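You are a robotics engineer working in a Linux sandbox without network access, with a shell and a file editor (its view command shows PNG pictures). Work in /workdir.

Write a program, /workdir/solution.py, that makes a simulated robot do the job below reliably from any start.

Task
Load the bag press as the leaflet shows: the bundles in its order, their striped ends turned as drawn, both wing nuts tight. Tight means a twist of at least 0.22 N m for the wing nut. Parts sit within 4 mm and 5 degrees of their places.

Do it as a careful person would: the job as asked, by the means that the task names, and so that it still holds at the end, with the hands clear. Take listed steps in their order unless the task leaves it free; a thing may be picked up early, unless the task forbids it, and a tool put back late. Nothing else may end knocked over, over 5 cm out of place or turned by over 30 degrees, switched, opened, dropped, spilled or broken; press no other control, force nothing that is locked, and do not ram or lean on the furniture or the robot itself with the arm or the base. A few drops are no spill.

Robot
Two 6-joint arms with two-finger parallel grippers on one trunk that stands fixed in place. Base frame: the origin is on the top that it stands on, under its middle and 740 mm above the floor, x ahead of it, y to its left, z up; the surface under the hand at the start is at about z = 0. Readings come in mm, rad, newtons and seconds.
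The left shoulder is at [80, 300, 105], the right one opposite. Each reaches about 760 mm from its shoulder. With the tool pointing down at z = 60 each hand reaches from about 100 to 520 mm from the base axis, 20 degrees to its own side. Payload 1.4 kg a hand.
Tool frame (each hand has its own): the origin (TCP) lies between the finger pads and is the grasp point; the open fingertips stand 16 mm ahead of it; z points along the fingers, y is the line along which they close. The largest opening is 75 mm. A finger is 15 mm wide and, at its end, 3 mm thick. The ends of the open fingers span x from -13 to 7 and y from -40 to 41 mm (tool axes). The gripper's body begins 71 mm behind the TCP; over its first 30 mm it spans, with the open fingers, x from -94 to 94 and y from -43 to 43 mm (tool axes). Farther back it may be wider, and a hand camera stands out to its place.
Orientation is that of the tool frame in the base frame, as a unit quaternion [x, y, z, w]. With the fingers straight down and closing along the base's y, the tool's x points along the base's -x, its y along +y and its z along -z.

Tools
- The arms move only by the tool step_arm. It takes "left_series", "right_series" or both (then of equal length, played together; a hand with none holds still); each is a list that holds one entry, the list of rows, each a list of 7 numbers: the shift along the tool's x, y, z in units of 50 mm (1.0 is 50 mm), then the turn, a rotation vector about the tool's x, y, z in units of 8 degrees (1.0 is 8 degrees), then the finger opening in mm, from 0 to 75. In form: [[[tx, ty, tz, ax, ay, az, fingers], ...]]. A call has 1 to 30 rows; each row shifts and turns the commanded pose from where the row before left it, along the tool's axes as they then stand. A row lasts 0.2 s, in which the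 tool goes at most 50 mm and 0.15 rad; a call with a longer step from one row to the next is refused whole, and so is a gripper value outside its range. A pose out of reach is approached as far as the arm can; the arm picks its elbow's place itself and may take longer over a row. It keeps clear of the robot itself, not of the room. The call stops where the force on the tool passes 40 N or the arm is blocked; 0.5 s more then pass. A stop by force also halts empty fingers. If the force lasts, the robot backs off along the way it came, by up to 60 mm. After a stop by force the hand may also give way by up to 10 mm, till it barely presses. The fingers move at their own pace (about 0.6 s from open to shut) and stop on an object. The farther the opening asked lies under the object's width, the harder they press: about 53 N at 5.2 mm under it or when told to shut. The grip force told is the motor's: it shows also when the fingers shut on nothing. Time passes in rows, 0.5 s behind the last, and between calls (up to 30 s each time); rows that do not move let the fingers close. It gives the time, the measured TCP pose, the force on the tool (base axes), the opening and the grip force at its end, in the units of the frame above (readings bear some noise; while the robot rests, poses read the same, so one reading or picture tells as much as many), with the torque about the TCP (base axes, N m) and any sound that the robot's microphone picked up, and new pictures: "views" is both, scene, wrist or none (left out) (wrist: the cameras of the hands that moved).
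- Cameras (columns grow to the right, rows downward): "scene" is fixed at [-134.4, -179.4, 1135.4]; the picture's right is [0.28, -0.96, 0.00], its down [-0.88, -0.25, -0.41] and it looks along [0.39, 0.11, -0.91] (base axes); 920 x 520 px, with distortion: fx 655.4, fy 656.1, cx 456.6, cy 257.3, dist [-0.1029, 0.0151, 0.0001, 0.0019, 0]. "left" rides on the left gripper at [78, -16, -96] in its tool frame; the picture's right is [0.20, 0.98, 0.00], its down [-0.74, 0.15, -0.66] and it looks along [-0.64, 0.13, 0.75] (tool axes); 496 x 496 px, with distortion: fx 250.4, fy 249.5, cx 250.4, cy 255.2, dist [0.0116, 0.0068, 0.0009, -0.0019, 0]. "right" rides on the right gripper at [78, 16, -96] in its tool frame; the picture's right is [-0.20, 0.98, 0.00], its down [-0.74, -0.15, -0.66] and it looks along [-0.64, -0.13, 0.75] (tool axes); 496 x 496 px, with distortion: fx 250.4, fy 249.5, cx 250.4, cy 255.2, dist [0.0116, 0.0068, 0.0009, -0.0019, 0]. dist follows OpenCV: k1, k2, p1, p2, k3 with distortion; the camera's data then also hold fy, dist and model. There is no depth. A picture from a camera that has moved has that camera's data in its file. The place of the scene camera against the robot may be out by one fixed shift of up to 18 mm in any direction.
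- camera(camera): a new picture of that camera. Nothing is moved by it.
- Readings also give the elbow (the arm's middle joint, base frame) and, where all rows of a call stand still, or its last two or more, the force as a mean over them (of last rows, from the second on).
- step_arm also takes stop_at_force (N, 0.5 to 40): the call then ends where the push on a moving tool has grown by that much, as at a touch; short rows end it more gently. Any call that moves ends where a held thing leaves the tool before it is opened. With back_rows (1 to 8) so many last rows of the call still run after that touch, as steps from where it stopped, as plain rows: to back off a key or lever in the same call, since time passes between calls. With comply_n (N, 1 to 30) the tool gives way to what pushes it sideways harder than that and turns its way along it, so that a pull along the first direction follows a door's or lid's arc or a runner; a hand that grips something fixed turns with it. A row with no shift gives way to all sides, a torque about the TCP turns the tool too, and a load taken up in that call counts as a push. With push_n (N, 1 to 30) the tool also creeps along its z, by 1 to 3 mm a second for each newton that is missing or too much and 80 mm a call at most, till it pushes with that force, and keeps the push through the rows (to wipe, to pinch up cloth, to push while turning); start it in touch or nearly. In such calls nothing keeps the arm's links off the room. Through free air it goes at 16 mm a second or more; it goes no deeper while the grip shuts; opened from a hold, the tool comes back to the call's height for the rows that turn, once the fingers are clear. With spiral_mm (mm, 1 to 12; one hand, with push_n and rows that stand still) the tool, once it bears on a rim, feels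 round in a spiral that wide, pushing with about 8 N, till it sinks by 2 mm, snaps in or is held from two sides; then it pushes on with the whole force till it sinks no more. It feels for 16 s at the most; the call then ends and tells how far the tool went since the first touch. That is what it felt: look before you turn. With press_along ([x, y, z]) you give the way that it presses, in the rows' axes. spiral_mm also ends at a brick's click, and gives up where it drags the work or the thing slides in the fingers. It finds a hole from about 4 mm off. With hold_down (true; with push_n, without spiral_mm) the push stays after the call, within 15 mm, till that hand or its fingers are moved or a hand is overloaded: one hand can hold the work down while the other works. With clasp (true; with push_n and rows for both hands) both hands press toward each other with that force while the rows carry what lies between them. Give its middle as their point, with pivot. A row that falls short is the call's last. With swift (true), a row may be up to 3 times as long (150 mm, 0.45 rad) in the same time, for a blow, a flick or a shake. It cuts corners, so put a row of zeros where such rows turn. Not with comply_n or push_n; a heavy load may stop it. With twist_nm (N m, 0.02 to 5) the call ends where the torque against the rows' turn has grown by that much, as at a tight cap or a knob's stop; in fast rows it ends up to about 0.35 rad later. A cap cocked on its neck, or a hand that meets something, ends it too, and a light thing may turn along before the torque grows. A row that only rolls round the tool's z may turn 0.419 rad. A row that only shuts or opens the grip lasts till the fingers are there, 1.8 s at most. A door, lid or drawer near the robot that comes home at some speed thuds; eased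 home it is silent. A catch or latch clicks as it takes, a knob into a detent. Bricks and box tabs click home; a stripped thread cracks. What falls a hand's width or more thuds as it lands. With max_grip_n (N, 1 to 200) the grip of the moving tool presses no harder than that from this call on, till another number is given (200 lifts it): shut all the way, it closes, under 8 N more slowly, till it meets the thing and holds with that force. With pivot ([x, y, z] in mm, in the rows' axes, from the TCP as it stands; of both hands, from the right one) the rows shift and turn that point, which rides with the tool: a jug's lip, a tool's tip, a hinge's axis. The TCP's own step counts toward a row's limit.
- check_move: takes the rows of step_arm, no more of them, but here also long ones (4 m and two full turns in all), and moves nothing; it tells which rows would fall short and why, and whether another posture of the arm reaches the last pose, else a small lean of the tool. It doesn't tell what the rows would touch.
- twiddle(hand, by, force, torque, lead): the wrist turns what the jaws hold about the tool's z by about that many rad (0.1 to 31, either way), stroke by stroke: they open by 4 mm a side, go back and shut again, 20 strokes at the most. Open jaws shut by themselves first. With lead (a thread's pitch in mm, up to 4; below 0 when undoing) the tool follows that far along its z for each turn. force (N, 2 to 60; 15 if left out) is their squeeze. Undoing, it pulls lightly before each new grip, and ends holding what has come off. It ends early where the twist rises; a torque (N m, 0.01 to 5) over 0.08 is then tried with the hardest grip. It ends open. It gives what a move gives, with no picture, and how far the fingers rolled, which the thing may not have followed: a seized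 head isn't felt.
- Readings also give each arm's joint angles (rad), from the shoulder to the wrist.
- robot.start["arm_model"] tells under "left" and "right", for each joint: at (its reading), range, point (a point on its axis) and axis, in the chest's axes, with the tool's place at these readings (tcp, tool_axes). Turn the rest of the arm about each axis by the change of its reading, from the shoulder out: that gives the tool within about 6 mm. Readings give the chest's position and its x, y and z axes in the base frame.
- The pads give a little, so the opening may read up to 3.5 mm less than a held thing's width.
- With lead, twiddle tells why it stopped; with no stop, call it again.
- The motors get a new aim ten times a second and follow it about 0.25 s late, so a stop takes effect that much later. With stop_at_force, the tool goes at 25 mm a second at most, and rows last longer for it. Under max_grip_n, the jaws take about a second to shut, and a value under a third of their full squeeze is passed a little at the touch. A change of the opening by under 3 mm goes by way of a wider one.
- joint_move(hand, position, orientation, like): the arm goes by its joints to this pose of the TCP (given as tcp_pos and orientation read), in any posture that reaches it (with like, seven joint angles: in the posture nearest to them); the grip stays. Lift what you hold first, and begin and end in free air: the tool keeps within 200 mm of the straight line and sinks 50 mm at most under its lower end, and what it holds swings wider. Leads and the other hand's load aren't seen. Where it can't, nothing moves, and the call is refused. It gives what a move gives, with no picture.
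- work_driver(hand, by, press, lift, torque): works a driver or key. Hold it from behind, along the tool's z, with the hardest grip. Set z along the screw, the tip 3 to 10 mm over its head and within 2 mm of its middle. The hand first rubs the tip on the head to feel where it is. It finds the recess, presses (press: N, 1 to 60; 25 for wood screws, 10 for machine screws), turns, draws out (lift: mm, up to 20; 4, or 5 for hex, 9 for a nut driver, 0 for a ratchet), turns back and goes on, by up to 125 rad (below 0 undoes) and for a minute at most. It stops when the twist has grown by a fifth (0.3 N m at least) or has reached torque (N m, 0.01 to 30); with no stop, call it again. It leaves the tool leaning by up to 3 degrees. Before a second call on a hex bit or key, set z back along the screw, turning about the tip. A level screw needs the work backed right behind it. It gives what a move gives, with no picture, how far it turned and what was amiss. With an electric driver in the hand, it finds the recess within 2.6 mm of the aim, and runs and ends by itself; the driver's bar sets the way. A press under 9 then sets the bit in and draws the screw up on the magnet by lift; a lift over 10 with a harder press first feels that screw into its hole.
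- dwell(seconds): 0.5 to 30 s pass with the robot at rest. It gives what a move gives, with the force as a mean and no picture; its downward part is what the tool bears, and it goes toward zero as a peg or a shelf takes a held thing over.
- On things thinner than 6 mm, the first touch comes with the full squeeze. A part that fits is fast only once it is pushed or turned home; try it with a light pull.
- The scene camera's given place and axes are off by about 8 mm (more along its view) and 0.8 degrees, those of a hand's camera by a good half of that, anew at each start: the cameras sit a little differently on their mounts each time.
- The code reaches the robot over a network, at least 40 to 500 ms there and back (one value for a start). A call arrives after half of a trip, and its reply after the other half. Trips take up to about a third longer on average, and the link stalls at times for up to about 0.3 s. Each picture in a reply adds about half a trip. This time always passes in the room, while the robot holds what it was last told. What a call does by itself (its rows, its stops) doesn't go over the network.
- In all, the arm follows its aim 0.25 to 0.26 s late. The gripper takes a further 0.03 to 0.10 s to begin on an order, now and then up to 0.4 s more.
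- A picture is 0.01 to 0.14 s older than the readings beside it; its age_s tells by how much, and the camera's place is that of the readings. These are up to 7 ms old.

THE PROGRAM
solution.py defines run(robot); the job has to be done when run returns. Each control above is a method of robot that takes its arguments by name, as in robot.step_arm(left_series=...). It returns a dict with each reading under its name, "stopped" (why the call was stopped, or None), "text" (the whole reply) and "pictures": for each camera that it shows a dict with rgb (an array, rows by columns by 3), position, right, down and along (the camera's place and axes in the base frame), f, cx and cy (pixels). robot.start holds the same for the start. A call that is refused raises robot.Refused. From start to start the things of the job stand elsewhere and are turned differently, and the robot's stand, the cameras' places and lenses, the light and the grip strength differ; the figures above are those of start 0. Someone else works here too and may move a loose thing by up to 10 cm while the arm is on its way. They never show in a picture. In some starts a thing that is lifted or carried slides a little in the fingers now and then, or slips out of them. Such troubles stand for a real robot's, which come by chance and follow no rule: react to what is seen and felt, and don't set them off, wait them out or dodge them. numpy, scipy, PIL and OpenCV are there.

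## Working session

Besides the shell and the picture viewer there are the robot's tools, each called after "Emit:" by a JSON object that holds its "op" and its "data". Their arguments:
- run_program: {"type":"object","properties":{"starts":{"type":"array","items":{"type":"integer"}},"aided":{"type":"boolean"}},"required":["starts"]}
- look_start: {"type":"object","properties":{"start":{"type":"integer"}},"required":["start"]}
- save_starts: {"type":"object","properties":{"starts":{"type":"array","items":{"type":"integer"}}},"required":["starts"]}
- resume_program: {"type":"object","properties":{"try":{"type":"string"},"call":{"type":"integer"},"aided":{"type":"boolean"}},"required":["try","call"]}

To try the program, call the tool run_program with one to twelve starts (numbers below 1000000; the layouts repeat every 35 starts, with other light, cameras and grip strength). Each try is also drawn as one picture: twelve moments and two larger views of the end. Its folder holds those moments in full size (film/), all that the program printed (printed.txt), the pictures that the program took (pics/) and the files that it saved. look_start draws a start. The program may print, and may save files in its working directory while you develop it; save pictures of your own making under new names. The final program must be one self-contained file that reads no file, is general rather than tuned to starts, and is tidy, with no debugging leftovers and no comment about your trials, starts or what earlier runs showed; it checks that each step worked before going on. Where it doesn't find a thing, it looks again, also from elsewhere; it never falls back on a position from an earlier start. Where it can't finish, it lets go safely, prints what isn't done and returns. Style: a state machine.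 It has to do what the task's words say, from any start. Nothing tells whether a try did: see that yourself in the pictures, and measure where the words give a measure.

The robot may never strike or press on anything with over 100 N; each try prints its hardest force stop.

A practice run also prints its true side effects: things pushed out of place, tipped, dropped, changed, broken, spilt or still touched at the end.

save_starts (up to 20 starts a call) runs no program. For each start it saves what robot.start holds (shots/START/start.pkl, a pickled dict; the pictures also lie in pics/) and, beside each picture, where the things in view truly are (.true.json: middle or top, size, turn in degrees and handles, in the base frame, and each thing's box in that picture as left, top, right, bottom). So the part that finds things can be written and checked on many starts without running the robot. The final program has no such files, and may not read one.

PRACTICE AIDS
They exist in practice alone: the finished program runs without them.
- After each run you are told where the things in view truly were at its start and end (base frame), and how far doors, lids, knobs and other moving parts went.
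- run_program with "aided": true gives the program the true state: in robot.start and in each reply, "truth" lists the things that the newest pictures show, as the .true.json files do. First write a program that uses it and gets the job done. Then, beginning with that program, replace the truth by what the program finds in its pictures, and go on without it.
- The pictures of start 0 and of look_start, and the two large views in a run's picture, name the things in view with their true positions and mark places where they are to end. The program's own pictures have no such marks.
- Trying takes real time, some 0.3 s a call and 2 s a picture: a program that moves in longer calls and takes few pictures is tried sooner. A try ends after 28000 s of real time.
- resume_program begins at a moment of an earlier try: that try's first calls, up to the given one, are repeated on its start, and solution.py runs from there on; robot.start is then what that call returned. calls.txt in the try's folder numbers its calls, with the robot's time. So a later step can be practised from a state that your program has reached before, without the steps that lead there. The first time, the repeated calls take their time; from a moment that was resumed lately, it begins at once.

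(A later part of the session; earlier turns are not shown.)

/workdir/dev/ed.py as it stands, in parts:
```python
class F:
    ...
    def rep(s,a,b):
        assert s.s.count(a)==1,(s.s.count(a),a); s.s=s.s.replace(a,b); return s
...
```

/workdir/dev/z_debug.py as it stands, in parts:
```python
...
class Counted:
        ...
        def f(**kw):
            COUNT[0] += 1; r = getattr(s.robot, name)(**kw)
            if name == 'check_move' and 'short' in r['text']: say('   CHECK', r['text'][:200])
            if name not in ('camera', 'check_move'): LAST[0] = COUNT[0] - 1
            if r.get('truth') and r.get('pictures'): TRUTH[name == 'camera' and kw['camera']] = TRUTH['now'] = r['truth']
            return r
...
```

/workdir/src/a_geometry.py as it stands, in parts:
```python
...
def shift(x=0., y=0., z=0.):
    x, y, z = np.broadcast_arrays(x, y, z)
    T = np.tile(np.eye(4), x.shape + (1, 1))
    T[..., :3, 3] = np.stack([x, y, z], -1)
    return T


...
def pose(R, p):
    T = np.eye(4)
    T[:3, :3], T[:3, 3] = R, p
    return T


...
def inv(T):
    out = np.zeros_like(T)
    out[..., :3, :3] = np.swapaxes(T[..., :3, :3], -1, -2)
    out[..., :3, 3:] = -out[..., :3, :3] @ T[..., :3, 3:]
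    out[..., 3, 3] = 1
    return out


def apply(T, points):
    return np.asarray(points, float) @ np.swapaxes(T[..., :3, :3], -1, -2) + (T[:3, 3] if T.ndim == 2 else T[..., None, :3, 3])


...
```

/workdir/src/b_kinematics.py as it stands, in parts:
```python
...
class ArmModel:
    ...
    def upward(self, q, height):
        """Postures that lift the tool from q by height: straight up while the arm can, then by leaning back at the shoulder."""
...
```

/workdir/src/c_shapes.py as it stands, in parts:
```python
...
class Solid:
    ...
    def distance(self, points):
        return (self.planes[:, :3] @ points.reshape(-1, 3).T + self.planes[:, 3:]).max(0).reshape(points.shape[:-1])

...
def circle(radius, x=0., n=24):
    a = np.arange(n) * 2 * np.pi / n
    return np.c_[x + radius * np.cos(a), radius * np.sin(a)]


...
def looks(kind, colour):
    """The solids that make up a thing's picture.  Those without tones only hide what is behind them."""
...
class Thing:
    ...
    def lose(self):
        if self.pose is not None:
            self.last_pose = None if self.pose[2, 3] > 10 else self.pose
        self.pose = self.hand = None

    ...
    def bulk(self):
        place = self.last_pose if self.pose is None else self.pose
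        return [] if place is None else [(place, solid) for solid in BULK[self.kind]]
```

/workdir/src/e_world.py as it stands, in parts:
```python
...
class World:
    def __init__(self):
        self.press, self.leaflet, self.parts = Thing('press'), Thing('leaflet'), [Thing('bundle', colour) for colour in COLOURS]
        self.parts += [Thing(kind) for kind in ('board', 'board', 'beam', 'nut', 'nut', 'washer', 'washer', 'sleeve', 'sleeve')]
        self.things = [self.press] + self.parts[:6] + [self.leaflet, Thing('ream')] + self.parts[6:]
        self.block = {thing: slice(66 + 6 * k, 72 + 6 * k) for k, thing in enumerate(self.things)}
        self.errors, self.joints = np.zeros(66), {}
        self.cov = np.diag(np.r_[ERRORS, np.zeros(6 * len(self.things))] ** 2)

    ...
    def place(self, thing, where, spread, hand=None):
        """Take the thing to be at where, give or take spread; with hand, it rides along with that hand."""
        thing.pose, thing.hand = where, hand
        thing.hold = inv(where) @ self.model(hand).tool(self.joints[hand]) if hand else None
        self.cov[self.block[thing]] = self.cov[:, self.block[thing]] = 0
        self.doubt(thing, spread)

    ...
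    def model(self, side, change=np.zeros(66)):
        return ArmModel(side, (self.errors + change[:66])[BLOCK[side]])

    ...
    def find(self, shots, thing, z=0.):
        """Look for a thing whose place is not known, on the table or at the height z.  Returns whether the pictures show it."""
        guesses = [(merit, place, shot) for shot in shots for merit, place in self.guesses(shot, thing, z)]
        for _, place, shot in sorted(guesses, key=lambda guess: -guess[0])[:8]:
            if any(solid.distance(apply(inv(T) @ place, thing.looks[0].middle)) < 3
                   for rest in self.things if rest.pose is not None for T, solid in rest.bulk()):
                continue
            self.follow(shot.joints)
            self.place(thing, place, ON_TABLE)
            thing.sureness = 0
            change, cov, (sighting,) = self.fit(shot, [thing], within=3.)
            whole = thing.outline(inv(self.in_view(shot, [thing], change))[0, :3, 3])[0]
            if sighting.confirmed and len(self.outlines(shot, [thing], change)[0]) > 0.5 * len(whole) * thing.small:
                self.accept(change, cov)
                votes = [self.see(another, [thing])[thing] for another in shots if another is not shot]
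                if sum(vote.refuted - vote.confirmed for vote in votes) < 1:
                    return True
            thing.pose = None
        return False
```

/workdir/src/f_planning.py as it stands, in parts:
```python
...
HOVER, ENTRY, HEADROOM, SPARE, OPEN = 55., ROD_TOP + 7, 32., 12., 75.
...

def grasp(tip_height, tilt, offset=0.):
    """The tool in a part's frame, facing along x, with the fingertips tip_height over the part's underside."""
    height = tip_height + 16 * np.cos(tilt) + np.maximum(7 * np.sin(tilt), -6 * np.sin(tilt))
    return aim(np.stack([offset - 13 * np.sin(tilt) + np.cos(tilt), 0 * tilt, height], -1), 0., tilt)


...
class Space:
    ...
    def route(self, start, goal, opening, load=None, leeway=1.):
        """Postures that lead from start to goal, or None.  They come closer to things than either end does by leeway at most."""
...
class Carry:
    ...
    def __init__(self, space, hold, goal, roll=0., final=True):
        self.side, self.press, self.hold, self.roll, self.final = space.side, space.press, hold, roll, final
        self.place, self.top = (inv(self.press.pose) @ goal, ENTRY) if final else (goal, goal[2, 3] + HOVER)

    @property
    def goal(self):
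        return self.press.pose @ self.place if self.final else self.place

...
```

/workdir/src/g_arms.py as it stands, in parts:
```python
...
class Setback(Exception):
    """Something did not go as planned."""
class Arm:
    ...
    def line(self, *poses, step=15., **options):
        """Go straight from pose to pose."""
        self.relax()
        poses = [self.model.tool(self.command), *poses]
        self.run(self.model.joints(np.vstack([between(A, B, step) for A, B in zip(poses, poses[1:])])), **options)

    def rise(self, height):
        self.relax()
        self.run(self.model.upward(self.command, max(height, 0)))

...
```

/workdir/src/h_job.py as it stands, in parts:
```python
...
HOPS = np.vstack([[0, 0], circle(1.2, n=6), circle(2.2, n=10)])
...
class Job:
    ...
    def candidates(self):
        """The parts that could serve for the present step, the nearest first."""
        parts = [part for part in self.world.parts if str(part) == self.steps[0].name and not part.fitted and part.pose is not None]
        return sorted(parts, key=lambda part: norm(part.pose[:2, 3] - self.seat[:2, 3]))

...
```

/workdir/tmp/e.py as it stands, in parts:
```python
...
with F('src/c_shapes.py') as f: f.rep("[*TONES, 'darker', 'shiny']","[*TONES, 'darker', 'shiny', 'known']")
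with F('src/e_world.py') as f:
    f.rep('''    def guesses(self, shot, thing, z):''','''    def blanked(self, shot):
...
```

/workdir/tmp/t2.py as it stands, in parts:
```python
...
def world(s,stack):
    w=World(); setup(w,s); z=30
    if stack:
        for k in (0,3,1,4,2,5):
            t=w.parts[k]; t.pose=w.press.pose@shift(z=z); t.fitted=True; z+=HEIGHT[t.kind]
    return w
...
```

```bash
cd /workdir && sed -n 1,330p src/h_job.py
```

```text
from g_arms import *
# ------------------------------------------------------------------------------------------
# The job, as a state machine: each state is a method that returns the next state.
# ------------------------------------------------------------------------------------------

SURVEY_POINTS = [(330, 60), (330, 220), (450, 120), (380, 420), (330, -80), (200, 100), (180, 420)]
DRAWN_BANDS = np.array([(-51., 227.), (152., 234.), (-51., 153.)])
HOPS = np.vstack([[0, 0], circle(1.2, n=6), circle(2.2, n=10)])
TIGHT_READING = 0.65
ON_STACK, NUDGED = np.array([1, 1, 0.3, 0.003, 0.003, 0.01]), np.array([2, 2, 0, 0, 0, 0.02])
PATIENCE = collections.defaultdict(lambda: 16, survey=4, search=10, recover=12, regrip=80, stroke=80)


def read_panel(world, shot, near):
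    """The colour of the bundle drawn about at near, and whether its stripe is on the right; None if that is not plain."""
    def points(middles, along, across):
        places = middles[:, None] + grid(along, across) @ [[1, -0.165], [0.4, 1]]
        return apply(inv(world.camera(shot)) @ world.leaflet.pose, on_leaflet(places))

    def ink(middles, along, across=(-1, 1)):
        return np.log(shot.colour(shot.project(points(middles, along, across))) + 4)

    middles = near + grid(*[np.arange(-22, 23)] * 2)
    paper = ink(middles, np.outer((1, -1), (8, 10, 12, 14)).ravel()).mean(1)
    flank = ink(middles, np.outer((1, -1), (9, 13, 17, 21)).ravel(), [-6.5]).mean(1) - paper
    band = ink(middles, (-3, 0, 3)).mean(1) - paper
    best = (np.ptp(band, axis=1) - flank.mean(1)).argmax()
    middle, band = middles[[best]], band[best] - band[best].mean()
    hues = np.array([(red, 0, blue) for red, blue, _ in (TONES[colour][0] for colour in COLOURS)])
    match = unit(hues - hues.mean(1, keepdims=True)) @ band
    left, right = (np.percentile((ink(middle, sign * np.arange(15, 23))[0] - paper[best]) @ unit(band), 85) for sign in (-1, 1))
    if (flank[best].mean() < -0.5 and match.max() > 0.15 and max(left, right) > 0.04 + 2 * abs(min(left, right))
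            and not world.hidden(shot, points(middle, np.arange(-24, 25, 4), [0])[0]).any()):
        return COLOURS[match.argmax()], right > left
    return None


class Step:
    """One part to be fitted: its name and its seat in the press's frame, whose x runs to the right."""

    def __init__(self, name, seat):
        self.name, self.seat = name, seat

    def __str__(self):
        x = self.seat[0, 3]
        return f'fit the {"right " if x > 0 else "left " if x < 0 else ""}{self.name}'


class Job:
    def __init__(self, robot):
        self.robot, self.world = robot, World()
        self.note(robot.start)
        self.arms = {side: Arm(self, side) for side in SIDES}
        self.arm = self.arms['left']
        self.steps = self.part = self.carry = self.origin = self.last_seen = self.attempt = self.offset = None
        self.axis = self.tilt = self.yaw = self.yaw_start = self.yaw_end = None
        self.shots, self.viewed, self.balked, self.to_tighten = [], [], [], []
        self.visits = collections.Counter()

    def run(self):
        """Pass from state to state.  Within one step of the job, no state is entered more often than PATIENCE allows."""
        state = self.begin
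        while state:
            name = state.__name__
            self.visits[name] += 1
            try:
                state = state() if self.visits[name] <= PATIENCE[name] else self.give_up()
            except (Setback, self.robot.Refused) as trouble:
                print(f'Setback in {name}: {trouble}')
                state = self.recover

    # What several states need.

    def note(self, reply):
        self.reply = reply
        self.world.follow({side: read_joints(reply, side) for side in SIDES})
        return reply

    @property
    def seat(self):
        return self.world.press.pose @ self.steps[0].seat

    def spaces(self, without=None):
        return {side: Space(self.world, side, without, self.balked) for side in SIDES}

    def balk(self):
        """Do not come at the part in the same way again."""
        if self.attempt:
            self.balked.append(self.attempt)
        self.attempt = None

    def park(self, side):
        if sweep(self.arms[side].joints - PARKED[side]) > 25:
            self.arms[side].travel(PARKED[side])

    def use(self, side):
        self.park(other(side))
        self.arm = self.arms[side]

    def shoot(self, camera):
        return Shot(self.robot.camera(camera=camera)['pictures'][camera], camera, self.reply)

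    def look(self, thing, scene=False):
        """Learn from new pictures.  Loose parts that they do not show where expected are looked for.
        Returns whether they plainly show the thing where expected."""
        world, shots = self.world, [self.shoot(camera) for camera in [self.arm.side] + ['scene'] * scene]
        if thing.hand and not world.find_in_fingers(shots[0], thing) and thing.long and self.carry.final:
            raise Setback(f'the {thing} lies askew in the fingers')
        loose = [part for part in world.parts if not (part.hand or part.fitted or part.pose is None)]
        for part in loose:
            world.doubt(part, 0.1 * NUDGED)
        sightings = [world.see(shot) for shot in shots]
        for part in loose:
            own = [sighting[part] for sighting in sightings]
            doubtful = any(sighting.refuted or part is thing and sighting.length > 20 for sighting in own)
            if doubtful and not any(sighting.confirmed for sighting in own):
                world.doubt(part, 2 * NUDGED)
                if not any(world.see(shot, [part])[part].likely for shot in shots):
                    part.lose()
                    world.find(shots, part)
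        return any(sighting[thing].confirmed for sighting in sightings)

    def peer_at(self, point, distances, merit, sides=SIDES):
        """A hand's picture of point, from a new view that merit(tools, sights) rates well; None if there is none."""
        options = []
        for side in sides:
            space = Space(self.world, side)
            q = space.views(point, distances)
            novelty = np.min([np.full(len(q), 500.)] + [norm(q - old) * 300 for owner, old in self.viewed if owner == side], 0)
            merits = novelty + merit(space.model.tool(q), unit(point - space.model.camera(q)[:, :3, 3]))
            options += [(value, side, posture) for value, posture in zip(merits, q) if value > 0]
        if not options:
            return None
        _, side, posture = max(options, key=lambda option: option[0])
        self.viewed.append((side, posture))
        self.use(side)
        self.arm.grip(OPEN)
        self.arm.travel(posture)
        return self.shoot(side)

    def is_bare(self, points):
        """Which points of the table some picture has shown empty."""
        bare = np.zeros(points.shape[:-1], bool)
        for shot in self.shots:
            seen = apply(inv(self.world.camera(shot)), points)
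            bare |= shot.shows(seen) & (shot.tone(shot.project(seen)) == TONE['table'])
        return bare

    def find_missing(self, shots):
        for thing in self.world.things:
            if thing.pose is None:
                self.world.find(shots, thing)
        self.note(self.reply)

    # Getting to know the table and the leaflet.

    def begin(self):
        """Lift both hands and swing them aside.  As the arms hide much, each posture gets its picture from above."""
        self.shots = [self.shoot('scene')]
        for side, arm in self.arms.items():
            arm.swing(np.r_[arm.joints[0], PARKED[side][1:]])
        for share in (1.8, 1):
            for side, arm in self.arms.items():
                arm.swing(PARKED[side] * [share, 1, 1, 1, 1, 1])
            self.shots.append(self.shoot('scene'))
        return self.survey

    def survey(self):
        """Find the things, and learn each arm's errors from pictures taken high over the table."""
        def high_up(tools, sights):
            return np.where((tools[:, 2, 3] > 225) & (tools[:, 0, 3] < 400), -400 * sights[:, 2], -np.inf)

        world = self.world = World()
        self.find_missing(self.shots)
        votes = dict.fromkeys(world.things, 0)
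        for side, sign in zip(SIDES, (1, -1)):
            shots = [self.peer_at(np.array([x, sign * y, 0.]), range(350, 651, 50), high_up, [side]) for x, y in SURVEY_POINTS]
            shots = [shot for shot in shots if shot]
            self.park(side)
            world.find_mount(shots)
            sightings = [item for shot in shots for item in world.see(shot).items() if item[1].length > 20]
            for thing, sighting in sightings:
                votes[thing] += sighting.confirmed - sighting.refuted
            if sum(sighting.confirmed for _, sighting in sightings) < max(7, 0.6 * len(sightings)):
                raise Setback(f'the {side} camera does not agree with the rest')
            self.shots += shots
        for thing in world.things:
            if votes[thing] < 0:
                thing.pose = None
        self.find_missing(self.shots)
        for y in (0, 200, -200, 100, -100, 350, -350):
            if world.leaflet.pose is None and (shot := self.peer_at(np.array([580., y, 120]), range(450, 701, 50), high_up)):
                world.see(shot)
                self.find_missing([shot])
        if world.press.pose is None or world.leaflet.pose is None:
            raise Setback('the press or the leaflet is not in sight')
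        if world.press.pose[:2, 1] @ world.press.pose[:2, 3] < 0:
            world.turn_round(world.press)
        return self.calibrate

    def calibrate(self):
        """Learn each arm's errors more closely, in postures like those of the work."""
        def low_down(tools, sights):
            return np.where(tools[:, 2, 3] > 100, -500 * tools[:, 2, 2] - 300, -np.inf)

        for side in reversed(SIDES):
            own = sorted((part.pose[:3, 3] for part in self.world.parts if part.pose is not None),
                         key=lambda point: norm(point - apply(FOOT[side], [350, 0, 0])))
            for point in [*own[:2], *apply(self.world.press.pose, [(x, 0, PRESS_TOP) for x in (-ROD_X, 0, ROD_X)])]:
                if shot := self.peer_at(point, (220, 270, 320), low_down, [side]):
                    self.world.see(shot)
                    self.find_missing([shot])
                    self.shots.append(shot)
        return self.read_leaflet

    def read_leaflet(self):
        """Read off the order of the bundles and the side of each stripe, and list the steps."""
        leaflet, layers = self.world.leaflet, []
        facing = leaflet.pose[:3, :3] @ [np.sin(60 * DEG), 0, -np.cos(60 * DEG)]
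        for band in DRAWN_BANDS:
            for _ in range(4):
                shot = self.peer_at(apply(leaflet.pose, on_leaflet(band)), (230, 280, 330),
                                    lambda tools, sights: 1500 * (sights @ facing - 0.5))
                if shot and (reading := read_panel(self.world, shot, band)):
                    layers.append(reading)
                    break
        if sorted(colour for colour, _ in layers) != sorted(COLOURS):
            raise Setback('the leaflet cannot be made out')
        print('The leaflet shows:', ', '.join(f'{colour} striped to the {SIDES[int(right)]}' for colour, right in layers))
        self.steps, z = [], PRESS_TOP
        for (colour, right), cover in zip(layers, ('board', 'board', 'beam')):
            self.steps += [Step(f'{colour} bundle', flat(0, 0, 0 if right else np.pi, z)), Step(cover, shift(z=z + HEIGHT['bundle']))]
            z += HEIGHT['bundle'] + HEIGHT[cover]
        for kind, z in (('sleeve', z), ('washer', z + HEIGHT['sleeve']), ('nut', NUT_START)):
            self.steps += [Step(kind, shift(x, 0, z)) for x in pair(ROD_X)]
        return self.next_step

    def search(self):
        """Look for the part that is needed: from above with the arms out of the way, then from elsewhere with the hands."""
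        def learn(shot):
            self.world.see(shot)
            self.find_missing([shot])
            if self.part and self.part.pose is None and self.part.kind == 'bundle':
                self.world.find([shot], self.part, self.seat[2, 3])

        for side in (self.arm.side, other(self.arm.side)):
            self.park(side)
        learn(self.shoot('scene'))
        points = [np.array([x, sign * y, 0.]) for x, y in SURVEY_POINTS + [(280, 680)] for sign in (1, -1)]
        near = self.seat[:3, 3] if self.last_seen is None else self.last_seen
        for point in sorted([near * [1, 1, 0]] * 2 + points, key=lambda point: norm(point - near)):
            if not self.candidates() and (shot := self.peer_at(point, (250, 330, 410), lambda tools, sights: -600 * sights[:, 2])):
                learn(shot)
        return self.plan if self.candidates() else self.search

    # Bringing a part to its seat.

    def candidates(self):
        """The parts that could serve for the present step, the nearest first."""
        parts = [part for part in self.world.parts if str(part) == self.steps[0].name and not part.fitted and part.pose is not None]
        return sorted(parts, key=lambda part: norm(part.pose[:2, 3] - self.seat[:2, 3]))

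    def next_step(self):
        self.visits.clear()
        self.balked, self.viewed = [], []
        self.part = self.last_seen = self.attempt = None
        return self.plan if self.steps else self.reach_nut if self.to_tighten else self.finish

    def plan(self):
        """Choose the part, the hand and the hold, with a free way there and on to the goal."""
        if not self.candidates():
            return self.search
        if self.visits['plan'] > 4:
            self.balk()
        for part in self.candidates():
            for _ in range(5):
                spaces = self.spaces(part)
                carry = plan_carry(spaces, part, self.seat, self.is_bare)
                if carry is None:
                    break
                space, width = spaces[carry.side], span(part.kind, carry.hold)
                start, goal = space.model.joints(np.array([shift(z=HOVER) @ part.pose, carry.at(carry.top)]) @ carry.hold)
                part.hold, self.attempt = carry.hold, (carry.side, start)
                if space.route(start, space.model.upward(goal, HEADROOM)[-1], width, part) is not None:
                    self.part, self.carry, self.last_seen = part, carry, part.pose[:3, 3]
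                    return self.approach
                self.balk()
        self.balked = []
        raise Setback(f'no hand can fetch the {self.steps[0].name}')

    def approach(self):
        """Hover over the part and make sure that it still lies where it was seen."""
        part, carry = self.part, self.carry
        self.use(carry.side)
        self.arm.grip(span(part.kind, carry.hold) + SPARE)
        self.arm.travel(self.attempt[1])
        if not self.all_as_it_was(scene=part.long):
            return self.plan
        if not self.arm.may_reach(part.pose @ carry.hold):
            self.balk()
            return self.plan
        return self.descend

    def all_as_it_was(self, scene=False):
        """Look whether the part, and what lies about it, is still where the plan had it."""
        part = self.part
        before = {thing: thing.pose for thing in self.world.parts
                  if thing.pose is not None and norm(thing.pose[:3, 3] - part.pose[:3, 3]) < 250}
        self.world.doubt(part, NUDGED * [1, 1, 1, 1, 1, 1 if part.long else 4])
        self.look(part, scene)
        return all(thing.pose is not None and norm(thing.pose[:3, 3] - was[:3, 3]) < 5 for thing, was in before.items()) and (
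            part.round or gap(part.pose, before[part])[1] < (3 if part.long else 6) * DEG)

    def descend(self):
        """Bring the fingertips down to just over the part, then beside it, looking each time."""
        arm, part, hold = self.arm, self.part, self.carry.hold
        over = HEIGHT[part.kind] - TIP_HEIGHT[part.kind] + 5
        hover = arm.tool
        arm.line(shift(z=over + 8) @ part.pose @ hold, shift(z=over) @ part.pose @ hold)
        if self.all_as_it_was():
            goal = part.pose @ hold
            arm.creep(shift(z=[over, over / 2, 3, 0]) @ goal, within=1.2)
            if arm.tool[2, 3] > goal[2, 3] + 3:
                raise Setback('the hand does not get down to the part')
            arm.creep(goal[None], within=2.)
            if self.all_as_it_was():
                return self.take
        arm.line(shift(z=hover[2, 3] - arm.tool[2, 3]) @ arm.tool)
        return self.plan
```

```bash
cd /workdir && sed -n 331,611p src/h_job.py; cat dev/mk.sh; cat dev/z_debug.py
```

```text
    def grips(self, hold):
        width, kind = self.arm.reading('gripper_width'), self.part.kind
        return (WIDTH[kind] if self.part.long else span(kind, hold)) - 6 < width < span(kind, hold) + 3

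    def take(self):
        """Shut the fingers on the part and lift it, away from whatever it may touch."""
        arm, part = self.arm, self.part
        arm.grip(0)
        if not self.grips(self.carry.hold):
            raise Setback('the fingers missed the part')
        self.world.pinch(part, arm.side)
        self.origin = Space(self.world, arm.side).way_off(part, span(part.kind, part.hold)) @ part.pose
        self.visits['bring'] = 0
        arm.line(*shift(z=[8, HOVER]) @ self.origin @ part.hold)
        self.look(part, scene=part.long)
        return self.bring

    def way(self, heights):
        """The tool's poses that hold the part at these heights over its goal."""
        return self.offset @ self.carry.at(heights) @ self.part.hold

    def bring(self):
        """Carry the part to over its goal, as it now lies in the fingers; if it will not do so, back to where it lay."""
        arm, part, hold = self.arm, self.part, self.part.hold
        space, carry = Space(self.world, arm.side), self.carry
        if carry.final:
            (_, carry), = ways_to_seat(space, part.kind, self.seat, hold[None])
        if carry is None or self.visits['bring'] > 3:
            carry = Carry(space, hold, self.origin, final=False)
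        self.carry, self.offset = carry, np.eye(4)
        arm.travel(arm.model.upward(arm.model.joints(self.way(carry.top)), HEADROOM * carry.final)[-1])
        self.look(part, scene=part.long)
        if not carry.final:
            return self.lower
        if np.greater(gap(hold, part.hold), (4, 2.5 * DEG)).any():
            return self.bring
        arm.swing(arm.model.joints(self.way(carry.top)))
        if part.kind == 'bundle':
            return self.lower
        self.look(part, scene=part.long)
        return self.thread

    def press_down(self, z):
        """Command the part down to the height z, whatever it meets on the way."""
        tools = self.way(np.linspace(self.part.pose[2, 3], z, 5))
        self.arm.shove(tools[[1, 2, 3, 4, 4]] @ inv(tools[0]))

    def sinks_to(self, z):
        """Press the part down to the height z.  Returns whether each of its holes follows."""
        part = self.part
        self.press_down(z)
        self.look(part, scene=part.long)
        return apply(part.pose, [(x * part.long, 0, 0) for x in pair(ROD_X)])[:, 2].max() < z + 3.8

    def passes(self, ledge, hops):
        """Feel the part past a ledge: where it stands on it, lift it and try a little aside.  Returns whether it is past."""
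        depths = [ledge - 6] if self.part.kind == 'nut' else [ledge - 6, max(ledge - 14, self.seat[2, 3] - 1)]
        for self.offset in shift(*hops.T) @ self.offset:
            tools = self.way(ledge + np.array([7, 4, 2.5, 1]))
            self.arm.line(shift(z=tools[2, 2, 3] - self.arm.tool[2, 3]) @ self.arm.tool, tools[0], step=5)
            self.arm.creep(tools)
            if all(self.sinks_to(z) for z in depths):
                return True
        return False

    def thread(self):
        """Work the part onto the rods' tops, and over the step where their threads end."""
        part = self.part
        for ledge, reach in ((ROD_TOP, 1.), (THREAD_END, 0.7)):
            if ledge > self.seat[2, 3] and not self.passes(ledge, HOPS * reach * (1.6 if part.long else 1)):
                self.visits['bring'] += 2
                raise Setback(f'the {part} does not go onto the rods')
        return self.start_nut if part.kind == 'nut' else self.lower

    def lower(self):
        """Bring the part down onto what is to bear it."""
        arm, part, carry = self.arm, self.part, self.carry
        z, aimed = carry.goal[2, 3], part.kind == 'bundle' and carry.final
        if part.pose[2, 3] > z + 12:
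            heights = np.linspace(min(part.pose[2, 3], carry.top), z + (20 if aimed else 8), 6)[1:]
            arm.line(*self.way(heights), step=12, stop_at_force=20 if carry.final else 35)
        if aimed:
            self.look(part, scene=True)
            arm.line(self.way(z + 8), step=6)
            arm.creep(self.way(z + np.array([8, 5, 2, -0.5])))
        else:
            self.press_down(z - 1)
        if carry.final and abs(part.pose[2, 3] - z) > 3:
            raise Setback(f'the {part} does not come to rest at its height')
        return self.release

    def release(self):
        """Let go and rise."""
        arm, part, carry = self.arm, self.part, self.carry
        z, width = carry.goal[2, 3], span(part.kind, part.hold)
        tools = self.way(np.linspace(z, min(carry.top, z + 90), 5))
        self.world.place(part, flat(*part.pose[:2, 3], yaw_of(part.pose), z), ON_STACK)
        part.fitted, self.attempt = carry.final, None
        arm.grip(width + SPARE)
        arm.line(*tools[1:] @ inv(tools[0]) @ arm.tool, step=25)
        part.fitted &= self.look(part, scene=part.long)
        return self.inspect if carry.final else self.plan

    def inspect(self):
        """End the step.  What no rod holds, or was not plainly seen on one, is first checked from the side."""
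        part, along = self.part, self.seat[:3, 0]
        if part.kind == 'bundle' or not part.fitted:
            for _ in range(3):
                shot = self.peer_at(apply(part.pose, [0, 0, HEIGHT[part.kind] + 3]), (190, 230, 270),
                                    lambda tools, sights: 1500 * (0.5 - abs(sights @ along)), [self.arm.side])
                self.world.doubt(part, NUDGED)
                if self.world.see(shot := shot or self.shoot('scene'))[part].confirmed:
                    break
            else:
                part.lose()
            part.fitted = part.pose is not None and (
                part.kind != 'bundle' or np.less(gap(part.pose, self.seat), (2.5, 3 * DEG)).all())
            if not part.fitted:
                return self.search if part.pose is None else self.plan
        if part.kind == 'nut':
            self.to_tighten = [part] + self.to_tighten + [part] * len(self.to_tighten)
        self.steps.pop(0)
        return self.next_step

    # The nuts.

    def start_nut(self):
        """Give the nut its first turn with the hand that brought it."""
        nut, opening = self.part, span('nut', self.part.hold) + SPARE
        self.axis, angles = self.seat[:2, 3], -np.arange(1, 21) * 6 * DEG
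        free = Space(self.world, self.arm.side).rate(self.screwing(angles) @ self.arm.tool, shift(z=[0, 5]), opening, 'stack') > 0
        nut.fitted = True
        if count := np.argmin(np.r_[free, False]):
            self.arm.shove(self.screwing(angles[:count]), twist_nm=0.35)
        self.let_go_of_nut(opening)
        self.arm.rise(15)
        nut.fitted = self.look(nut)
        return self.inspect

    def screwing(self, angles):
        """The motions of the nut along its thread."""
        return flat(*self.axis, angles, LEAD * angles / (2 * np.pi)) @ shift(*-self.axis)

    def let_go_of_nut(self, opening):
        nut = self.part
        self.world.place(nut, flat(*self.axis, yaw_of(nut.pose), np.clip(nut.pose[2, 3], NUT_HOME, NUT_START)), ON_STACK * [0.3, 0.3, 1, 1, 1, 15])
        self.arm.grip(opening)

    def nut_grasp(self, yaws):
        """The tool round the nut at yaws: low on the hub, or higher on the wings' tips where these lie across."""
        across = abs(wrap(yaws - yaw_of(self.part.pose), np.pi)) > 45 * DEG
        return flat(*self.axis, yaws, self.part.pose[2, 3]) @ grasp(np.where(across, WING_TIPS, HUB_TIPS), self.tilt + 0 * yaws)

    def reach_nut(self):
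        """Bring the hand that turns the nut best down round it, open."""
        nut = self.part = self.to_tighten[0]
        rods = apply(self.world.press.pose, [(x, 0, 0) for x in pair(ROD_X)])[:, :2]
        self.axis = rods[norm(rods - nut.pose[:2, 3]).argmin()]
        strokes = plan_strokes(self.spaces(nut), nut)
        if strokes is None:
            self.balked = []
            raise Setback('no hand can turn the nut')
        side, self.tilt, self.yaw_end, self.yaw_start = strokes
        self.use(side)
        self.arm.grip(AROUND_WINGS)
        self.yaw = (self.yaw_start + self.yaw_end) / 2
        tool = self.nut_grasp(np.array(self.yaw))
        self.attempt = side, self.arm.model.upward(self.arm.model.joints(tool), 15)[-1]
        self.arm.travel(self.attempt[1])
        self.arm.line(tool, step=6)
        return self.regrip

    def regrip(self):
        """See how the wings stand, swing back as far as a grip on the hub or on the wings' tips allows, and shut."""
        arm, nut = self.arm, self.part
        self.look(nut)
        yaws = np.arange(self.yaw_start, self.yaw_end, -DEG)
        askew = abs(wrap(yaws - yaw_of(nut.pose), np.pi))
        yaw = yaws[((askew < 20 * DEG) | (askew > 83 * DEG)).argmax()]
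        tools = self.nut_grasp(np.linspace(self.yaw, yaw, int(abs(yaw - self.yaw) / 0.125) + 2)[1:])
        arm.relax()
        arm.run(arm.model.joints(tools))
        arm.relax()
        self.yaw = yaw
        arm.grip(0)
        if not self.grips(inv(nut.pose) @ tools[-1]):
            self.world.doubt(nut, [0, 0, 0, 0, 0, 0.4])
            raise Setback('the fingers missed the nut')
        self.world.place(nut, nut.pose, ON_STACK, arm.side)
        return self.stroke

    def turn_nut(self, angles, **options):
        before = self.arm.tool
        reply = self.arm.shove(self.screwing(angles), **options)
        self.yaw += yaw_of(self.arm.tool @ inv(before))
        return reply

    def stroke(self):
        """Turn the nut clockwise as far as the arm reaches, or till the twist rises."""
        rows = int((self.yaw - self.yaw_end) / (6 * DEG)) + 1
        if self.turn_nut(np.linspace(0, self.yaw_end - self.yaw, rows + 1)[1:], twist_nm=0.35)['stopped']:
            return self.tighten
        self.let_go_of_nut(AROUND_WINGS)
        return self.regrip

    def tighten(self):
        """Go on in small steps till the twist is well over what is asked, and let go without turning back."""
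        arm, nut = self.arm, self.part
        while arm.reading('ft_torque')[2] < TIGHT_READING and self.yaw > self.yaw_end:
            self.turn_nut(np.array([-1, -2, -2]) * DEG)
        tight = arm.reading('ft_torque')[2] >= TIGHT_READING
        self.let_go_of_nut(AROUND_WINGS)
        if not tight:
            return self.regrip
        self.look(nut)
        if nut.pose[2, 3] > NUT_HOME + 2:
            raise Setback('the nut sticks before it is down')
        arm.rise(15)
        self.to_tighten.pop(0)
        return self.next_step

    # Trouble and the end.

    def get_clear(self):
        """Open the fingers, if they are shut, and rise."""
        arm, part = self.arm, self.part
        if arm.opening == 0:
            arm.grip(span(part.kind, self.carry.hold) + SPARE if self.steps else AROUND_WINGS)
        arm.rise(min(HOVER, 260 - arm.tool[2, 3]))

    def recover(self):
        """Get clear, work out where the part is, and take up the step again."""
        arm, part = self.arm, self.part
        self.note(self.robot.dwell(seconds=1))
        if arm.load and not part.fitted and self.grips(part.hold):
            arm.rise(self.carry.top - part.pose[2, 3])
            return self.bring
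        if arm.load and part.fitted:
            self.let_go_of_nut(0)
        if arm.load:
            self.last_seen, seat = part.pose[:3, 3], self.seat
            if norm(self.last_seen[:2] - seat[:2, 3]) < 30:
                self.world.place(part, flat(*seat[:2, 3], yaw_of(part.pose), seat[2, 3]), ON_STACK * [2, 2, 1, 1, 1, 5])
                self.get_clear()
                return self.inspect
            part.lose()
        else:
            self.balk()
        self.get_clear()
        if not self.steps:
            return self.begin if self.steps is None else self.next_step if part is None else self.reach_nut
        if part and part.fitted:
            return self.inspect
        if part:
            part.lose()
        return self.search

    def give_up(self):
        """Set down what is held, get clear as far as may be, and say what is left undone."""
        def set_down():
            if (part := self.arm.load) and not part.fitted:
                self.arm.line(shift(z=-part.pose[2, 3]) @ self.arm.tool, stop_at_force=10)

        def leave():
            if self.arm.load:
                self.arm.load.lose()
            self.park(self.arm.side)

        for move in (set_down, self.get_clear, leave):
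            with contextlib.suppress(Setback, self.robot.Refused):
                move()
        print('Not done:', 'the whole job' if self.steps is None else ', '.join([*map(str, self.steps), 'tighten the nuts']))

    def finish(self):
        for side in (self.arm.side, other(self.arm.side)):
            self.park(side)
        print('The press is loaded and both nuts are tight.')


def run(robot):
    Job(robot).run()
#!/bin/bash
# mk.sh [final | resume RUN/sNNNN.pkl [extra.py] | extra.py]: build solution.py
cd /workdir
if [ "$1" = final ]; then python dev/build.py solution.py src/[a-h]_*.py
elif [ "$1" = resume ]; then
python - "$2" > tmp/resume.py <<'P'
import sys,base64,zlib,re
print('RESUME = (%d, %r)' % (int(re.search(r's(\d+)\.pkl',sys.argv[1])[1]), base64.b64encode(zlib.compress(open(sys.argv[1],'rb').read())).decode()))
P
python dev/build.py solution.py src/[a-h]_*.py dev/z_debug.py tmp/resume.py "${@:3}"
else python dev/build.py solution.py src/[a-h]_*.py dev/z_debug.py "$@"; fi
python -m py_compile solution.py && wc -l solution.py


# ---- development harness ----
import time, pickle, traceback, builtins
np.set_printoptions(precision=1, suppress=True, linewidth=200)
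OUT = open('out.txt', 'w'); TRUTH = {}; LAST = [0]; RESUME = None; COUNT = [0]; SHOWN = []
KIND = {'press board': 'board', 'top beam': 'beam', 'spacer sleeve': 'sleeve', 'thick washer': 'washer', 'wing nut': 'nut', 'blotting paper ream': 'ream'}
def say(*a): builtins.print(*a, file=OUT, flush=True)
def print(*a):
    say('PRINT', *a)
    if not str(a[0]).startswith('The leaflet shows: orange striped to the right, purple striped to the left, pink striped to the right'): builtins.print(*a)
def overlay(w, shot):
    im = (255 * (np.clip(shot.rgb[..., ::-1], 0, 255) / 255) ** .8).astype(np.uint8).copy()
    th = [t for t in w.things if t.pose is not None]
    if th:
        z = np.zeros(len(w.cov)); o, p, a, t = w.outlines(shot, th, z)
        if len(o):
            for u in shot.project(apply(w.in_view(shot, th, z)[o], p[:, None])[:, 0]): cv2.circle(im, tuple((u * 8).round().astype(int).tolist()), 5, (0, 0, 255), -1, cv2.LINE_AA, 3)
    return im
_note, _see, _find, _shoot, _run = Job.note, World.see, World.find, Job.shoot, Arm.run
def note(s, r):
    return _note(s, r)
class Counted:
    def __init__(s, robot): s.robot, s.start, s.Refused = robot, robot.start, robot.Refused; COUNT[0] = 1
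    def __getattr__(s, name):
        def f(**kw):
            COUNT[0] += 1; r = getattr(s.robot, name)(**kw)
            if name == 'check_move' and 'short' in r['text']: say('   CHECK', r['text'][:200])
            if name not in ('camera', 'check_move'): LAST[0] = COUNT[0] - 1
            if r.get('truth') and r.get('pictures'): TRUTH[name == 'camera' and kw['camera']] = TRUTH['now'] = r['truth']
            return r
        return f
def shoot(s, camera):
    x = _shoot(s, camera); x.n = COUNT[0] - 1; dump(s.world, x); return x
def dump(w, shot): pickle.dump(dict(world_state(w), camera=shot.camera, sj=shot.joints, so=shot.opening), open(f'w{shot.n:04d}.pkl', 'wb'))
def see(w, shot, things=None):
    if things is None: dump(w, shot)
    before = {t: (t.hold if t.hand else t.pose) for t in w.things}; g = _see(w, shot, things)
    if things is None:
        o = []
        for t, a in g.items():
            if a.length > 20 and (not a.confirmed or t is JOB[0].part) and t.edge_noise < 1:
                o.append(f'{str(t)[:3]}{"!" if a.refuted else "" if a.confirmed else "?"}({a.length:.0f},{a.found:.2f},{a.bare:.2f})')
        t = JOB[0].part; d = ''
        if t and before.get(t) is not None and t.pose is not None:
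            d = untwist(before[t] @ inv(t.hold) if t.hand else inv(before[t]) @ t.pose) * [1, 1, 1, 57, 57, 57]
            d = f'{d} sd {np.sqrt(np.diag(w.cov)[w.block[t]].clip(0)) * [1, 1, 1, 57, 57, 57]}'
        say('   see', shot.n, shot.camera, sum(a.confirmed for a in g.values()), *o, d)
        cv2.imwrite(f'v{shot.n:04d}.jpg', overlay(w, shot))
    return g
_fif = World.find_in_fingers
def fif(w, shot, t):
    h = t.hold; ok = _fif(w, shot, t); d = untwist(h @ inv(t.hold)) * [1, 1, 1, 57, 57, 57]
    if not ok or abs(d).max() > 1e-6: say('   SLID' if ok else '   UNSEEN', shot.n, d)
    return ok
World.find_in_fingers = fif
def find(w, shots, t, *a):
    ok = _find(w, shots, t, *a)
    if not ok or JOB[0].steps: say('   find', t, len(shots), t.pose[:2, 3] if ok else None)
    return ok
def arun(a, postures, **kw):
    try: return _run(a, postures, **kw)
    finally:
        r = a.job.reply; t = a.load
        say('     .', COUNT[0] - 1, a.side[0], len(postures), 'at', (t.pose if t else a.tool)[:3, 3], 'lag', a.tool[:3, 3] - a.model.tool(np.array(postures[-1]))[:3, 3], 'F', np.array(a.reading('force')), 'Mz', a.reading('ft_torque')[2], 'w', a.reading('gripper_width'), r['stopped'] or '')
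Job.note, World.see, World.find, Job.shoot, Arm.run = note, see, find, shoot, arun
def rel(job, t):
    """the part in the press frame: estimated, and true if aided"""
    e = untwist(inv(job.world.press.pose) @ t.pose) * [1, 1, 1, 57, 57, 57]
    c = [x for x in TRUTH.get('now', []) if KIND.get(x['name'], x['name']) == str(t)]
    c = min(c, key=lambda x: norm(np.array(x['centre']) - t.pose[:3, 3])) if c else None
    return f'{t} {t.pose[:3, 3]} rel {e}' + (f' true {c["centre"]} {c["yaw"]} {c["tilt"]} {c["foot_top_z"][0]}' if c else '')
def traced(name, f):
    def g(s):
        t = s.part
        say(name.upper(), COUNT[0] - 1, 't', s.reply['t'], 'cpu %.0f' % time.process_time(), rel(s, t) if t and t.pose is not None else '')
        if name == 'approach': c = s.carry; say('   carry', c.side, c.final, untwist(inv(DOWN) @ c.hold) * [1, 1, 1, 57, 57, 57], c.goal[:3, 3], 'roll %.0f' % (c.roll / DEG))
        if name == 'next_step': snapshot(s, name)
        return f(s)
    g.__name__ = name; return g
def world_state(w):
    return dict(errors=w.errors.copy(), cov=w.cov.copy(), joints=dict(w.joints), things=[(t.pose, t.hand, t.hold, t.fitted) for t in w.things])
def snapshot(s, name):
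    pickle.dump(dict(world_state(s.world), state=name, steps=[(x.name, x.seat) for x in s.steps], tight=[s.world.things.index(t) for t in s.to_tighten], side=s.arm.side,
                     arms={k: (a.command, a.opening) for k, a in s.arms.items()}), open(f's{LAST[0]:04d}.pkl', 'wb'))
def restore(s, d):
    w = s.world; w.errors, w.cov, w.joints = d['errors'], d['cov'], d['joints']
    for t, x in zip(w.things, d['things']): t.pose, t.hand, t.hold, t.fitted = x
    s.steps = [Step(*x) for x in d['steps']]; s.to_tighten = [w.things[k] for k in d['tight']]; s.arm = s.arms[d['side']]
    for k, a in s.arms.items(): a.command, a.opening = d['arms'][k]
    s.shots = [s.shoot('scene')]; s.begin = s.next_step
for _n in 'begin survey calibrate read_leaflet search next_step plan approach descend take bring thread lower release inspect start_nut reach_nut regrip stroke tighten recover give_up finish'.split():
    if hasattr(Job, _n): setattr(Job, _n, traced(_n, getattr(Job, _n)))
JOB = []
def run(robot):
    JOB.append(Job(Counted(robot)))
    try:
        if RESUME:
            import base64, zlib
            COUNT[0] = RESUME[0] + 1; restore(JOB[0], pickle.loads(zlib.decompress(base64.b64decode(RESUME[1]))))
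        JOB[0].run()
    except Exception:
        say(traceback.format_exc()); builtins.print('CRASH', traceback.format_exc()[-300:])
    builtins.print('t', JOB[0].reply['t'], 'cpu %.0f' % time.process_time())
```

```bash
cd /workdir && cp -r src tmp/src_ctx9 && cat > tmp/e1.py <<'E'
import sys; sys.path.insert(0,'dev')
from ed import F
with F('src/e_world.py') as f:
    f.rep("self.errors, self.joints = np.zeros(66), {}", "self.errors, self.joints, self.ignored = np.zeros(66), {}, []")
    f.rep("""            if any(solid.distance(apply(inv(T) @ place, thing.looks[0].middle)) < 3
                   for rest in self.things if rest.pose is not None for T, solid in rest.bulk()):
                continue
""", """            taken = [item for rest in self.things if rest.pose is not None for item in rest.bulk()] + self.ignored
            if any(solid.distance(apply(inv(T) @ place, thing.looks[0].middle)) < (11 if thing.kind == 'washer' else 3) for T, solid in taken):
                continue
""")
with F('src/f_planning.py') as f:
    f.rep("""        self.place, self.top = (inv(self.press.pose) @ goal, ENTRY) if final else (goal, goal[2, 3] + HOVER)
""", """        self.place, self.top = inv(self.press.pose) @ goal if final else goal, free_height(goal)
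""")
    f.rep("""def grasp(tip_height""", """def free_height(place):
    \"\"\"The height from which a part that lay at place can be carried off sideways.\"\"\"
    return ENTRY if place[2, 3] > 10 else place[2, 3] + HOVER


def grasp(tip_height""")
with F('src/h_job.py') as f:
    f.rep("HOPS = np.vstack([[0, 0], circle(1.2, n=6), circle(2.2, n=10)])", "AIM, HOPS = np.array([-0.4, 0.]), -np.vstack([[0, 0], circle(1.2, n=6), circle(2.2, n=10)])")
    f.rep("""        return self.plan if self.candidates() else self.search
""", """        self.world.ignored = []
        return self.plan if self.candidates() else self.search
""")
    f.rep("""                if space.route(start, space.model.upward(goal, HEADROOM)[-1], width, part) is not None:
""", """                lifted = space.model.upward(start, free_height(part.pose) - part.pose[2, 3] - HOVER)[-1]
                if space.route(lifted, space.model.upward(goal, HEADROOM)[-1], width, part) is not None:
""")
    f.rep("""        self.balked = []
        raise Setback(f'no hand can fetch the {self.steps[0].name}')
""", """        self.balked = []
        for part in self.candidates():
            self.world.ignored += part.bulk()
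            part.lose()
        raise Setback(f'no hand can fetch the {self.steps[0].name}')
""")
    f.rep("""        arm.line(*shift(z=[8, HOVER]) @ self.origin @ part.hold)
""", """        arm.line(*shift(z=[8, HOVER]) @ self.origin @ part.hold)
        if self.origin[2, 3] > 10:
            arm.rise(ENTRY - part.pose[2, 3])
""")
    f.rep("self.carry, self.offset = carry, np.eye(4)", "self.carry, self.offset = carry, shift(*AIM)")
    f.rep("for self.offset in shift(*hops.T) @ self.offset:", "for self.offset in shift(*(hops + (self.offset[:2, 3] + AIM) / 2).T):")
E
python tmp/e1.py && cat dev/fake.py && cat dev/fakeall.sh
```

```text
"""Kinematic stand-in: the real state machine with perfect sight."""
from vt import *
from h_job import *
import h_job, traceback
class Refused(Exception): pass
def reading(side,q):
    sign=-1 if side=='left' else 1
    return [sign*q[0],q[1],0,q[2],q[3],sign*q[4]+np.pi/2,sign*q[5]]
class Fake:
    Refused=Refused
    def __init__(s):
        s.T={k:FOOT[k]@links(np.array([0,.43,1.3,1.4,0,0.]))[-1] for k in SIDES}; s.w={k:75. for k in SIDES}; s.t=0; s.job=None; s.mz=0; s.start=s.reply(); s.worst=(99,)
    def reply(s,stopped=None):
        r=dict(t=s.t,stopped=stopped)
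        for k in SIDES:
            q=joints_for(inv(FOOT[k])@s.T[k]); r.update({k+'_joint angles':reading(k,q),k+'_tcp_pos':s.T[k][:3,3],k+'_gripper_width':s.w[k],k+'_ft_torque':[0,0,s.mz],k+'_force':[0,0,0]})
        return r
    def dwell(s,seconds): return s.reply()
    def check_move(s,**kw): return dict(text='every row is in reach')
    def step_arm(s,**kw):
        side='left' if 'left_series' in kw else 'right'; rows=kw[side+'_series'][0]; j=s.job; Q=[]
        for r in rows:
            assert norm(np.array(r[:3]))<=1 and norm(np.array(r[3:6]))*8*DEG<=.15,r
            s.T[side]=s.T[side]@twist(np.array(r[:6])*ROW_UNITS); s.t+=.2; Q.append(joints_for(inv(FOOT[side])@s.T[side]))
        s.t+=.8; o=rows[-1][6]
        if o: s.w[side]=o; s.mz=0
        elif s.w[side]>0 and j.part: s.w[side]=float(span(j.part.kind,inv(j.part.pose)@s.T[side]))-1
        if j.world.press.pose is not None:
            sp=Space(j.world,side,j.part); c=sp.clearance(np.array(Q),s.w[side],support='stack').min()
            if c<s.worst[0]: s.worst=(round(float(c),1),s.state,str(j.part))
        if 'twist_nm' in kw and j.part.pose[2,3]<NUT_HOME+.3: s.mz=1; return s.reply('twist')
        return s.reply()
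class Dummy: pass
def setup(w,s):
    left=list(w.things)
    for t in truth(s):
        th=next((x for x in left if str(x)==name(t)),None)
        if th: left.remove(th); th.pose=true_pose(t)
    if w.press.pose[:2,1]@w.press.pose[:2,3]<0: w.press.pose=w.press.pose@spin(2,np.pi)
def play(s,verbose=False):
    f=Fake(); j=f.job=Job(f); log=[]; views=[0]
    def shoot(c): views[0]+=1; return Dummy()
    j.shoot=shoot; j.look=lambda *a,**k:True; j.find_missing=lambda shots:setup(j.world,s) if j.world.press.pose is None else None
    World.see=lambda w,shot,things=None:dict.fromkeys(w.things,Sighting(100,1,0)); World.find_mount=lambda *a:None; World.tell_ends=lambda *a:None
    def bare(p): return (p[...,0]>60)&(p[...,0]<640)&(abs(p[...,1])<620)
    j.is_bare=bare
    h_job.read_panel=lambda w,shot,band:[('orange',True),('purple',False),('pink',True)][int(norm(DRAWN_BANDS-band).argmin())]
    h_job.print=lambda *a:None if a[0].startswith(('The leaflet shows','The press is')) else log.append(' ['+' '.join(a)+'] ')
    for n in 'begin survey calibrate read_leaflet search next_step plan approach descend take bring thread lower release inspect start_nut reach_nut regrip stroke tighten recover give_up finish'.split():
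        def wrapd(n,g):
            def h():
                f.state=n
                if verbose: print(n,j.part,j.part and j.part.pose is not None and j.part.pose[:3,3])
                if n=='calibrate': log.append('v%d/%d '%tuple(sum(k==x for k,_ in j.viewed) for x in SIDES))
                if n=='approach': log.append((j.carry.side[0].upper() if j.carry.final else j.carry.side[0]))
                if n=='next_step': log.append(' ')
                if n=='stroke': log.append('.')
                if n=='search': log.append('S')
                return g()
            h.__name__=n; return h
        setattr(j,n,wrapd(n,getattr(j,n)))
    t0=time.process_time()
    try: j.run()
    except Exception: log.append(traceback.format_exc()[-700:])
    import re
    print(s,re.sub(r'\.{2,}',lambda m:'n%d'%len(m[0]),re.sub(r'( \[Setback[^]]*\] S?)\1+',r'\1*',''.join(log)))[:260],'t%d cpu%d'%(f.t,time.process_time()-t0),f.worst,flush=True)
    return j
if __name__=='__main__':
    for s in sys.argv[1:]: play(int(s))
export OMP_NUM_THREADS=1; cd /workdir
python dev/fake.py $(seq 0 2 34) > tmp/f0.txt 2>&1 &
python dev/fake.py $(seq 1 2 34) > tmp/f1.txt 2>&1; wait; sort -n tmp/f0.txt tmp/f1.txt
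```

```bash
cd /workdir && ls shots | head -80 | tr '\n' ' '; ls runs | tr '\n' ' '; cat dev/vt.py; cat dev/replay.py; ls shots/4 shots/4/pics
```

```text
0 1 10 100 101 102 103 104 105 106 107 108 109 11 110 111 112 113 114 115 116 117 118 119 12 13 14 15 16 17 18 19 2 20 21 22 23 24 25 26 27 28 29 3 30 31 32 33 34 35 36 37 38 39 4 5 6 7 8 9 002_start1 004_start0 005_start0 005_start1 005_start12 005_start3 006_start1 007_start0 008_start0 009_start0 010_start0 011_start0 012_start0 013_start0 014_start0 015_start0 016_start0 017_start0 018_start0 019_start0 020_start0 021_start0 022_start0 023_start0 024_start0 025_start0 026_start0 027_start0 028_start0 029_start0 029_start1 029_start2 029_start3 030_start1 030_start2 030_start20 030_start3 030_start4 030_start6 031_start2 032_start2 033_start2 034_start2 034_start20 034_start24 034_start29 034_start3 034_start32 034_start4 034_start6 035_start13 035_start14 035_start17 035_start19 035_start33 035_start5 035_start7 035_start8 037_start10 037_start11 037_start117 037_start15 037_start22 037_start3 037_start33 037_start37 037_start7 037_start9 038_start10 038_start16 038_start18 038_start21 038_start23 038_start3 038_start33 038_start37 039_start25 039_start26 039_start27 039_start28 039_start30 039_start31 039_start34 039_start53 import sys; sys.path[:0]=['/workdir/src','/workdir/dev']
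from e_world import *
import pickle,time,json,geo
np.set_printoptions(precision=2,suppress=True,linewidth=200)
KIND={'press board':'board','top beam':'beam','spacer sleeve':'sleeve','thick washer':'washer','wing nut':'nut','blotting paper ream':'ream'}
def name(t): return KIND.get(t['name'],t['name'])
def true_pose(t):
    P=flat(*t['centre'][:2],t['yaw']*DEG,t['foot_top_z'][0])
    return P@spin(2,np.pi/2)@shift(-96) if t['name']=='leaflet' else P
def nearest(th,truth,T=None):
    T=th.pose if T is None else T
    c=[true_pose(t) for t in truth if name(t)==str(th)]
    if not c: return None
    P=min(c,key=lambda P:norm(P[:3,3]-T[:3,3])); per={'bundle':2*np.pi,'leaflet':2*np.pi,'sleeve':1e-9,'washer':1e-9}.get(th.kind,np.pi)
    return np.r_[T[:3,3]-P[:3,3],np.degrees(wrap(yaw_of(T)-yaw_of(P),per))]
PAL={1<<k:c for k,c in enumerate([(0,90,0),(220,220,220),(30,30,30),(100,200,230),(30,70,130),(0,120,255),(200,0,130),(200,130,255),(0,255,255)])}
def labels(shot):
    lut=np.zeros((1024,3),np.uint8)
    for k,c in PAL.items(): lut[k]=c
    return lut[shot.tones]
def overlay(w,shot,sc=1,things=None):
    im=cv2.resize((255*(np.clip(shot.rgb[...,::-1],0,255)/255)**.8).astype(np.uint8),None,fx=sc,fy=sc,interpolation=cv2.INTER_CUBIC)
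    th=[t for t in things or w.things if t.pose is not None]
    if th:
        z=np.zeros(len(w.cov)); o,p,a,t=w.outlines(shot,th,z); uv=shot.project(apply(w.in_view(shot,th,z)[o],p[:,None])[:,0])
        for u in uv: cv2.circle(im,tuple((((u+.5)*sc-.5)*8).round().astype(int).tolist()),5,(0,0,255),-1,cv2.LINE_AA,3)
    return im
def sheet(ims,n,out='/workdir/tmp/a.png'):
    h=max(i.shape[0] for i in ims); w=max(i.shape[1] for i in ims); ims=[cv2.copyMakeBorder(i,0,h-i.shape[0],0,w-i.shape[1],0) for i in ims]
    while len(ims)%n: ims.append(ims[0]*0)
    cv2.imwrite(out,np.vstack([np.hstack(ims[i:i+n]) for i in range(0,len(ims),n)]))

PRESS={k:c for c,ks in {(330,0):(0,2,7,12,14,15,21,22,26,30,31,32,34),(330,50):(1,3,16),(330,100):(8,11,20,25),(330,150):(28,),(330,200):(23,),(330,-100):(9,17,27),(330,-200):(13,33),(330,-300):(18,),(280,-50):(5,24),(280,0):(19,),(280,50):(10,),(280,100):(29,),(230,0):(4,),(375,120):(6,)}.items() for k in ks}
def truth(s): return geo.things(s if s<40 else s%35)+[dict(name='press',centre=[*PRESS[s%35],15],yaw=45 if s%35==6 else 90,foot_top_z=[0,30])]
from vt import *
from h_job import *
import glob
def rundir(r): return sorted(glob.glob(f"/workdir/runs/{r}*"),key=len)[0] if not r.startswith('/') else r
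def world_of(d):
    w=World(); w.errors,w.cov,w.joints=d['errors'],d['cov'],d['joints']
    for t,x in zip(w.things,d['things']): t.pose,t.hand,t.hold,t.fitted=x
    return w
def picfile(r,n):
    cams=[int(l.split()[0]) for l in open(f'{r}/calls.txt') if l.split()[-1]=='camera']
    files=sorted((f for f in glob.glob(f'{r}/pics/*.png') if '/000_' not in f),key=lambda f:int(f.split('/')[-1].split('_')[0]))
    return files[len(files)-len(cams)+cams.index(n)]
def load(r,n):
    r=rundir(r); d=pickle.load(open(f'{r}/w{n:04d}.pkl','rb')); c=d['camera']; f=picfile(r,n); assert c in f,(c,f)
    p=json.load(open(f[:-3]+'json')); p['rgb']=cv2.imread(f)[...,::-1]
    import d_pictures; old=d_pictures.read_joints; d_pictures.read_joints=lambda reply,side:d['sj'][side]
    sh=Shot(p,c,{k+'_gripper_width':v for k,v in d['so'].items()}); d_pictures.read_joints=old
    return world_of(d),sh
shots/4:
pics
start.pkl

shots/4/pics:
000_left.json
000_left.png
000_left.true.json
000_right.json
000_right.png
000_right.true.json
000_scene.json
000_scene.png
000_scene.true.json
```

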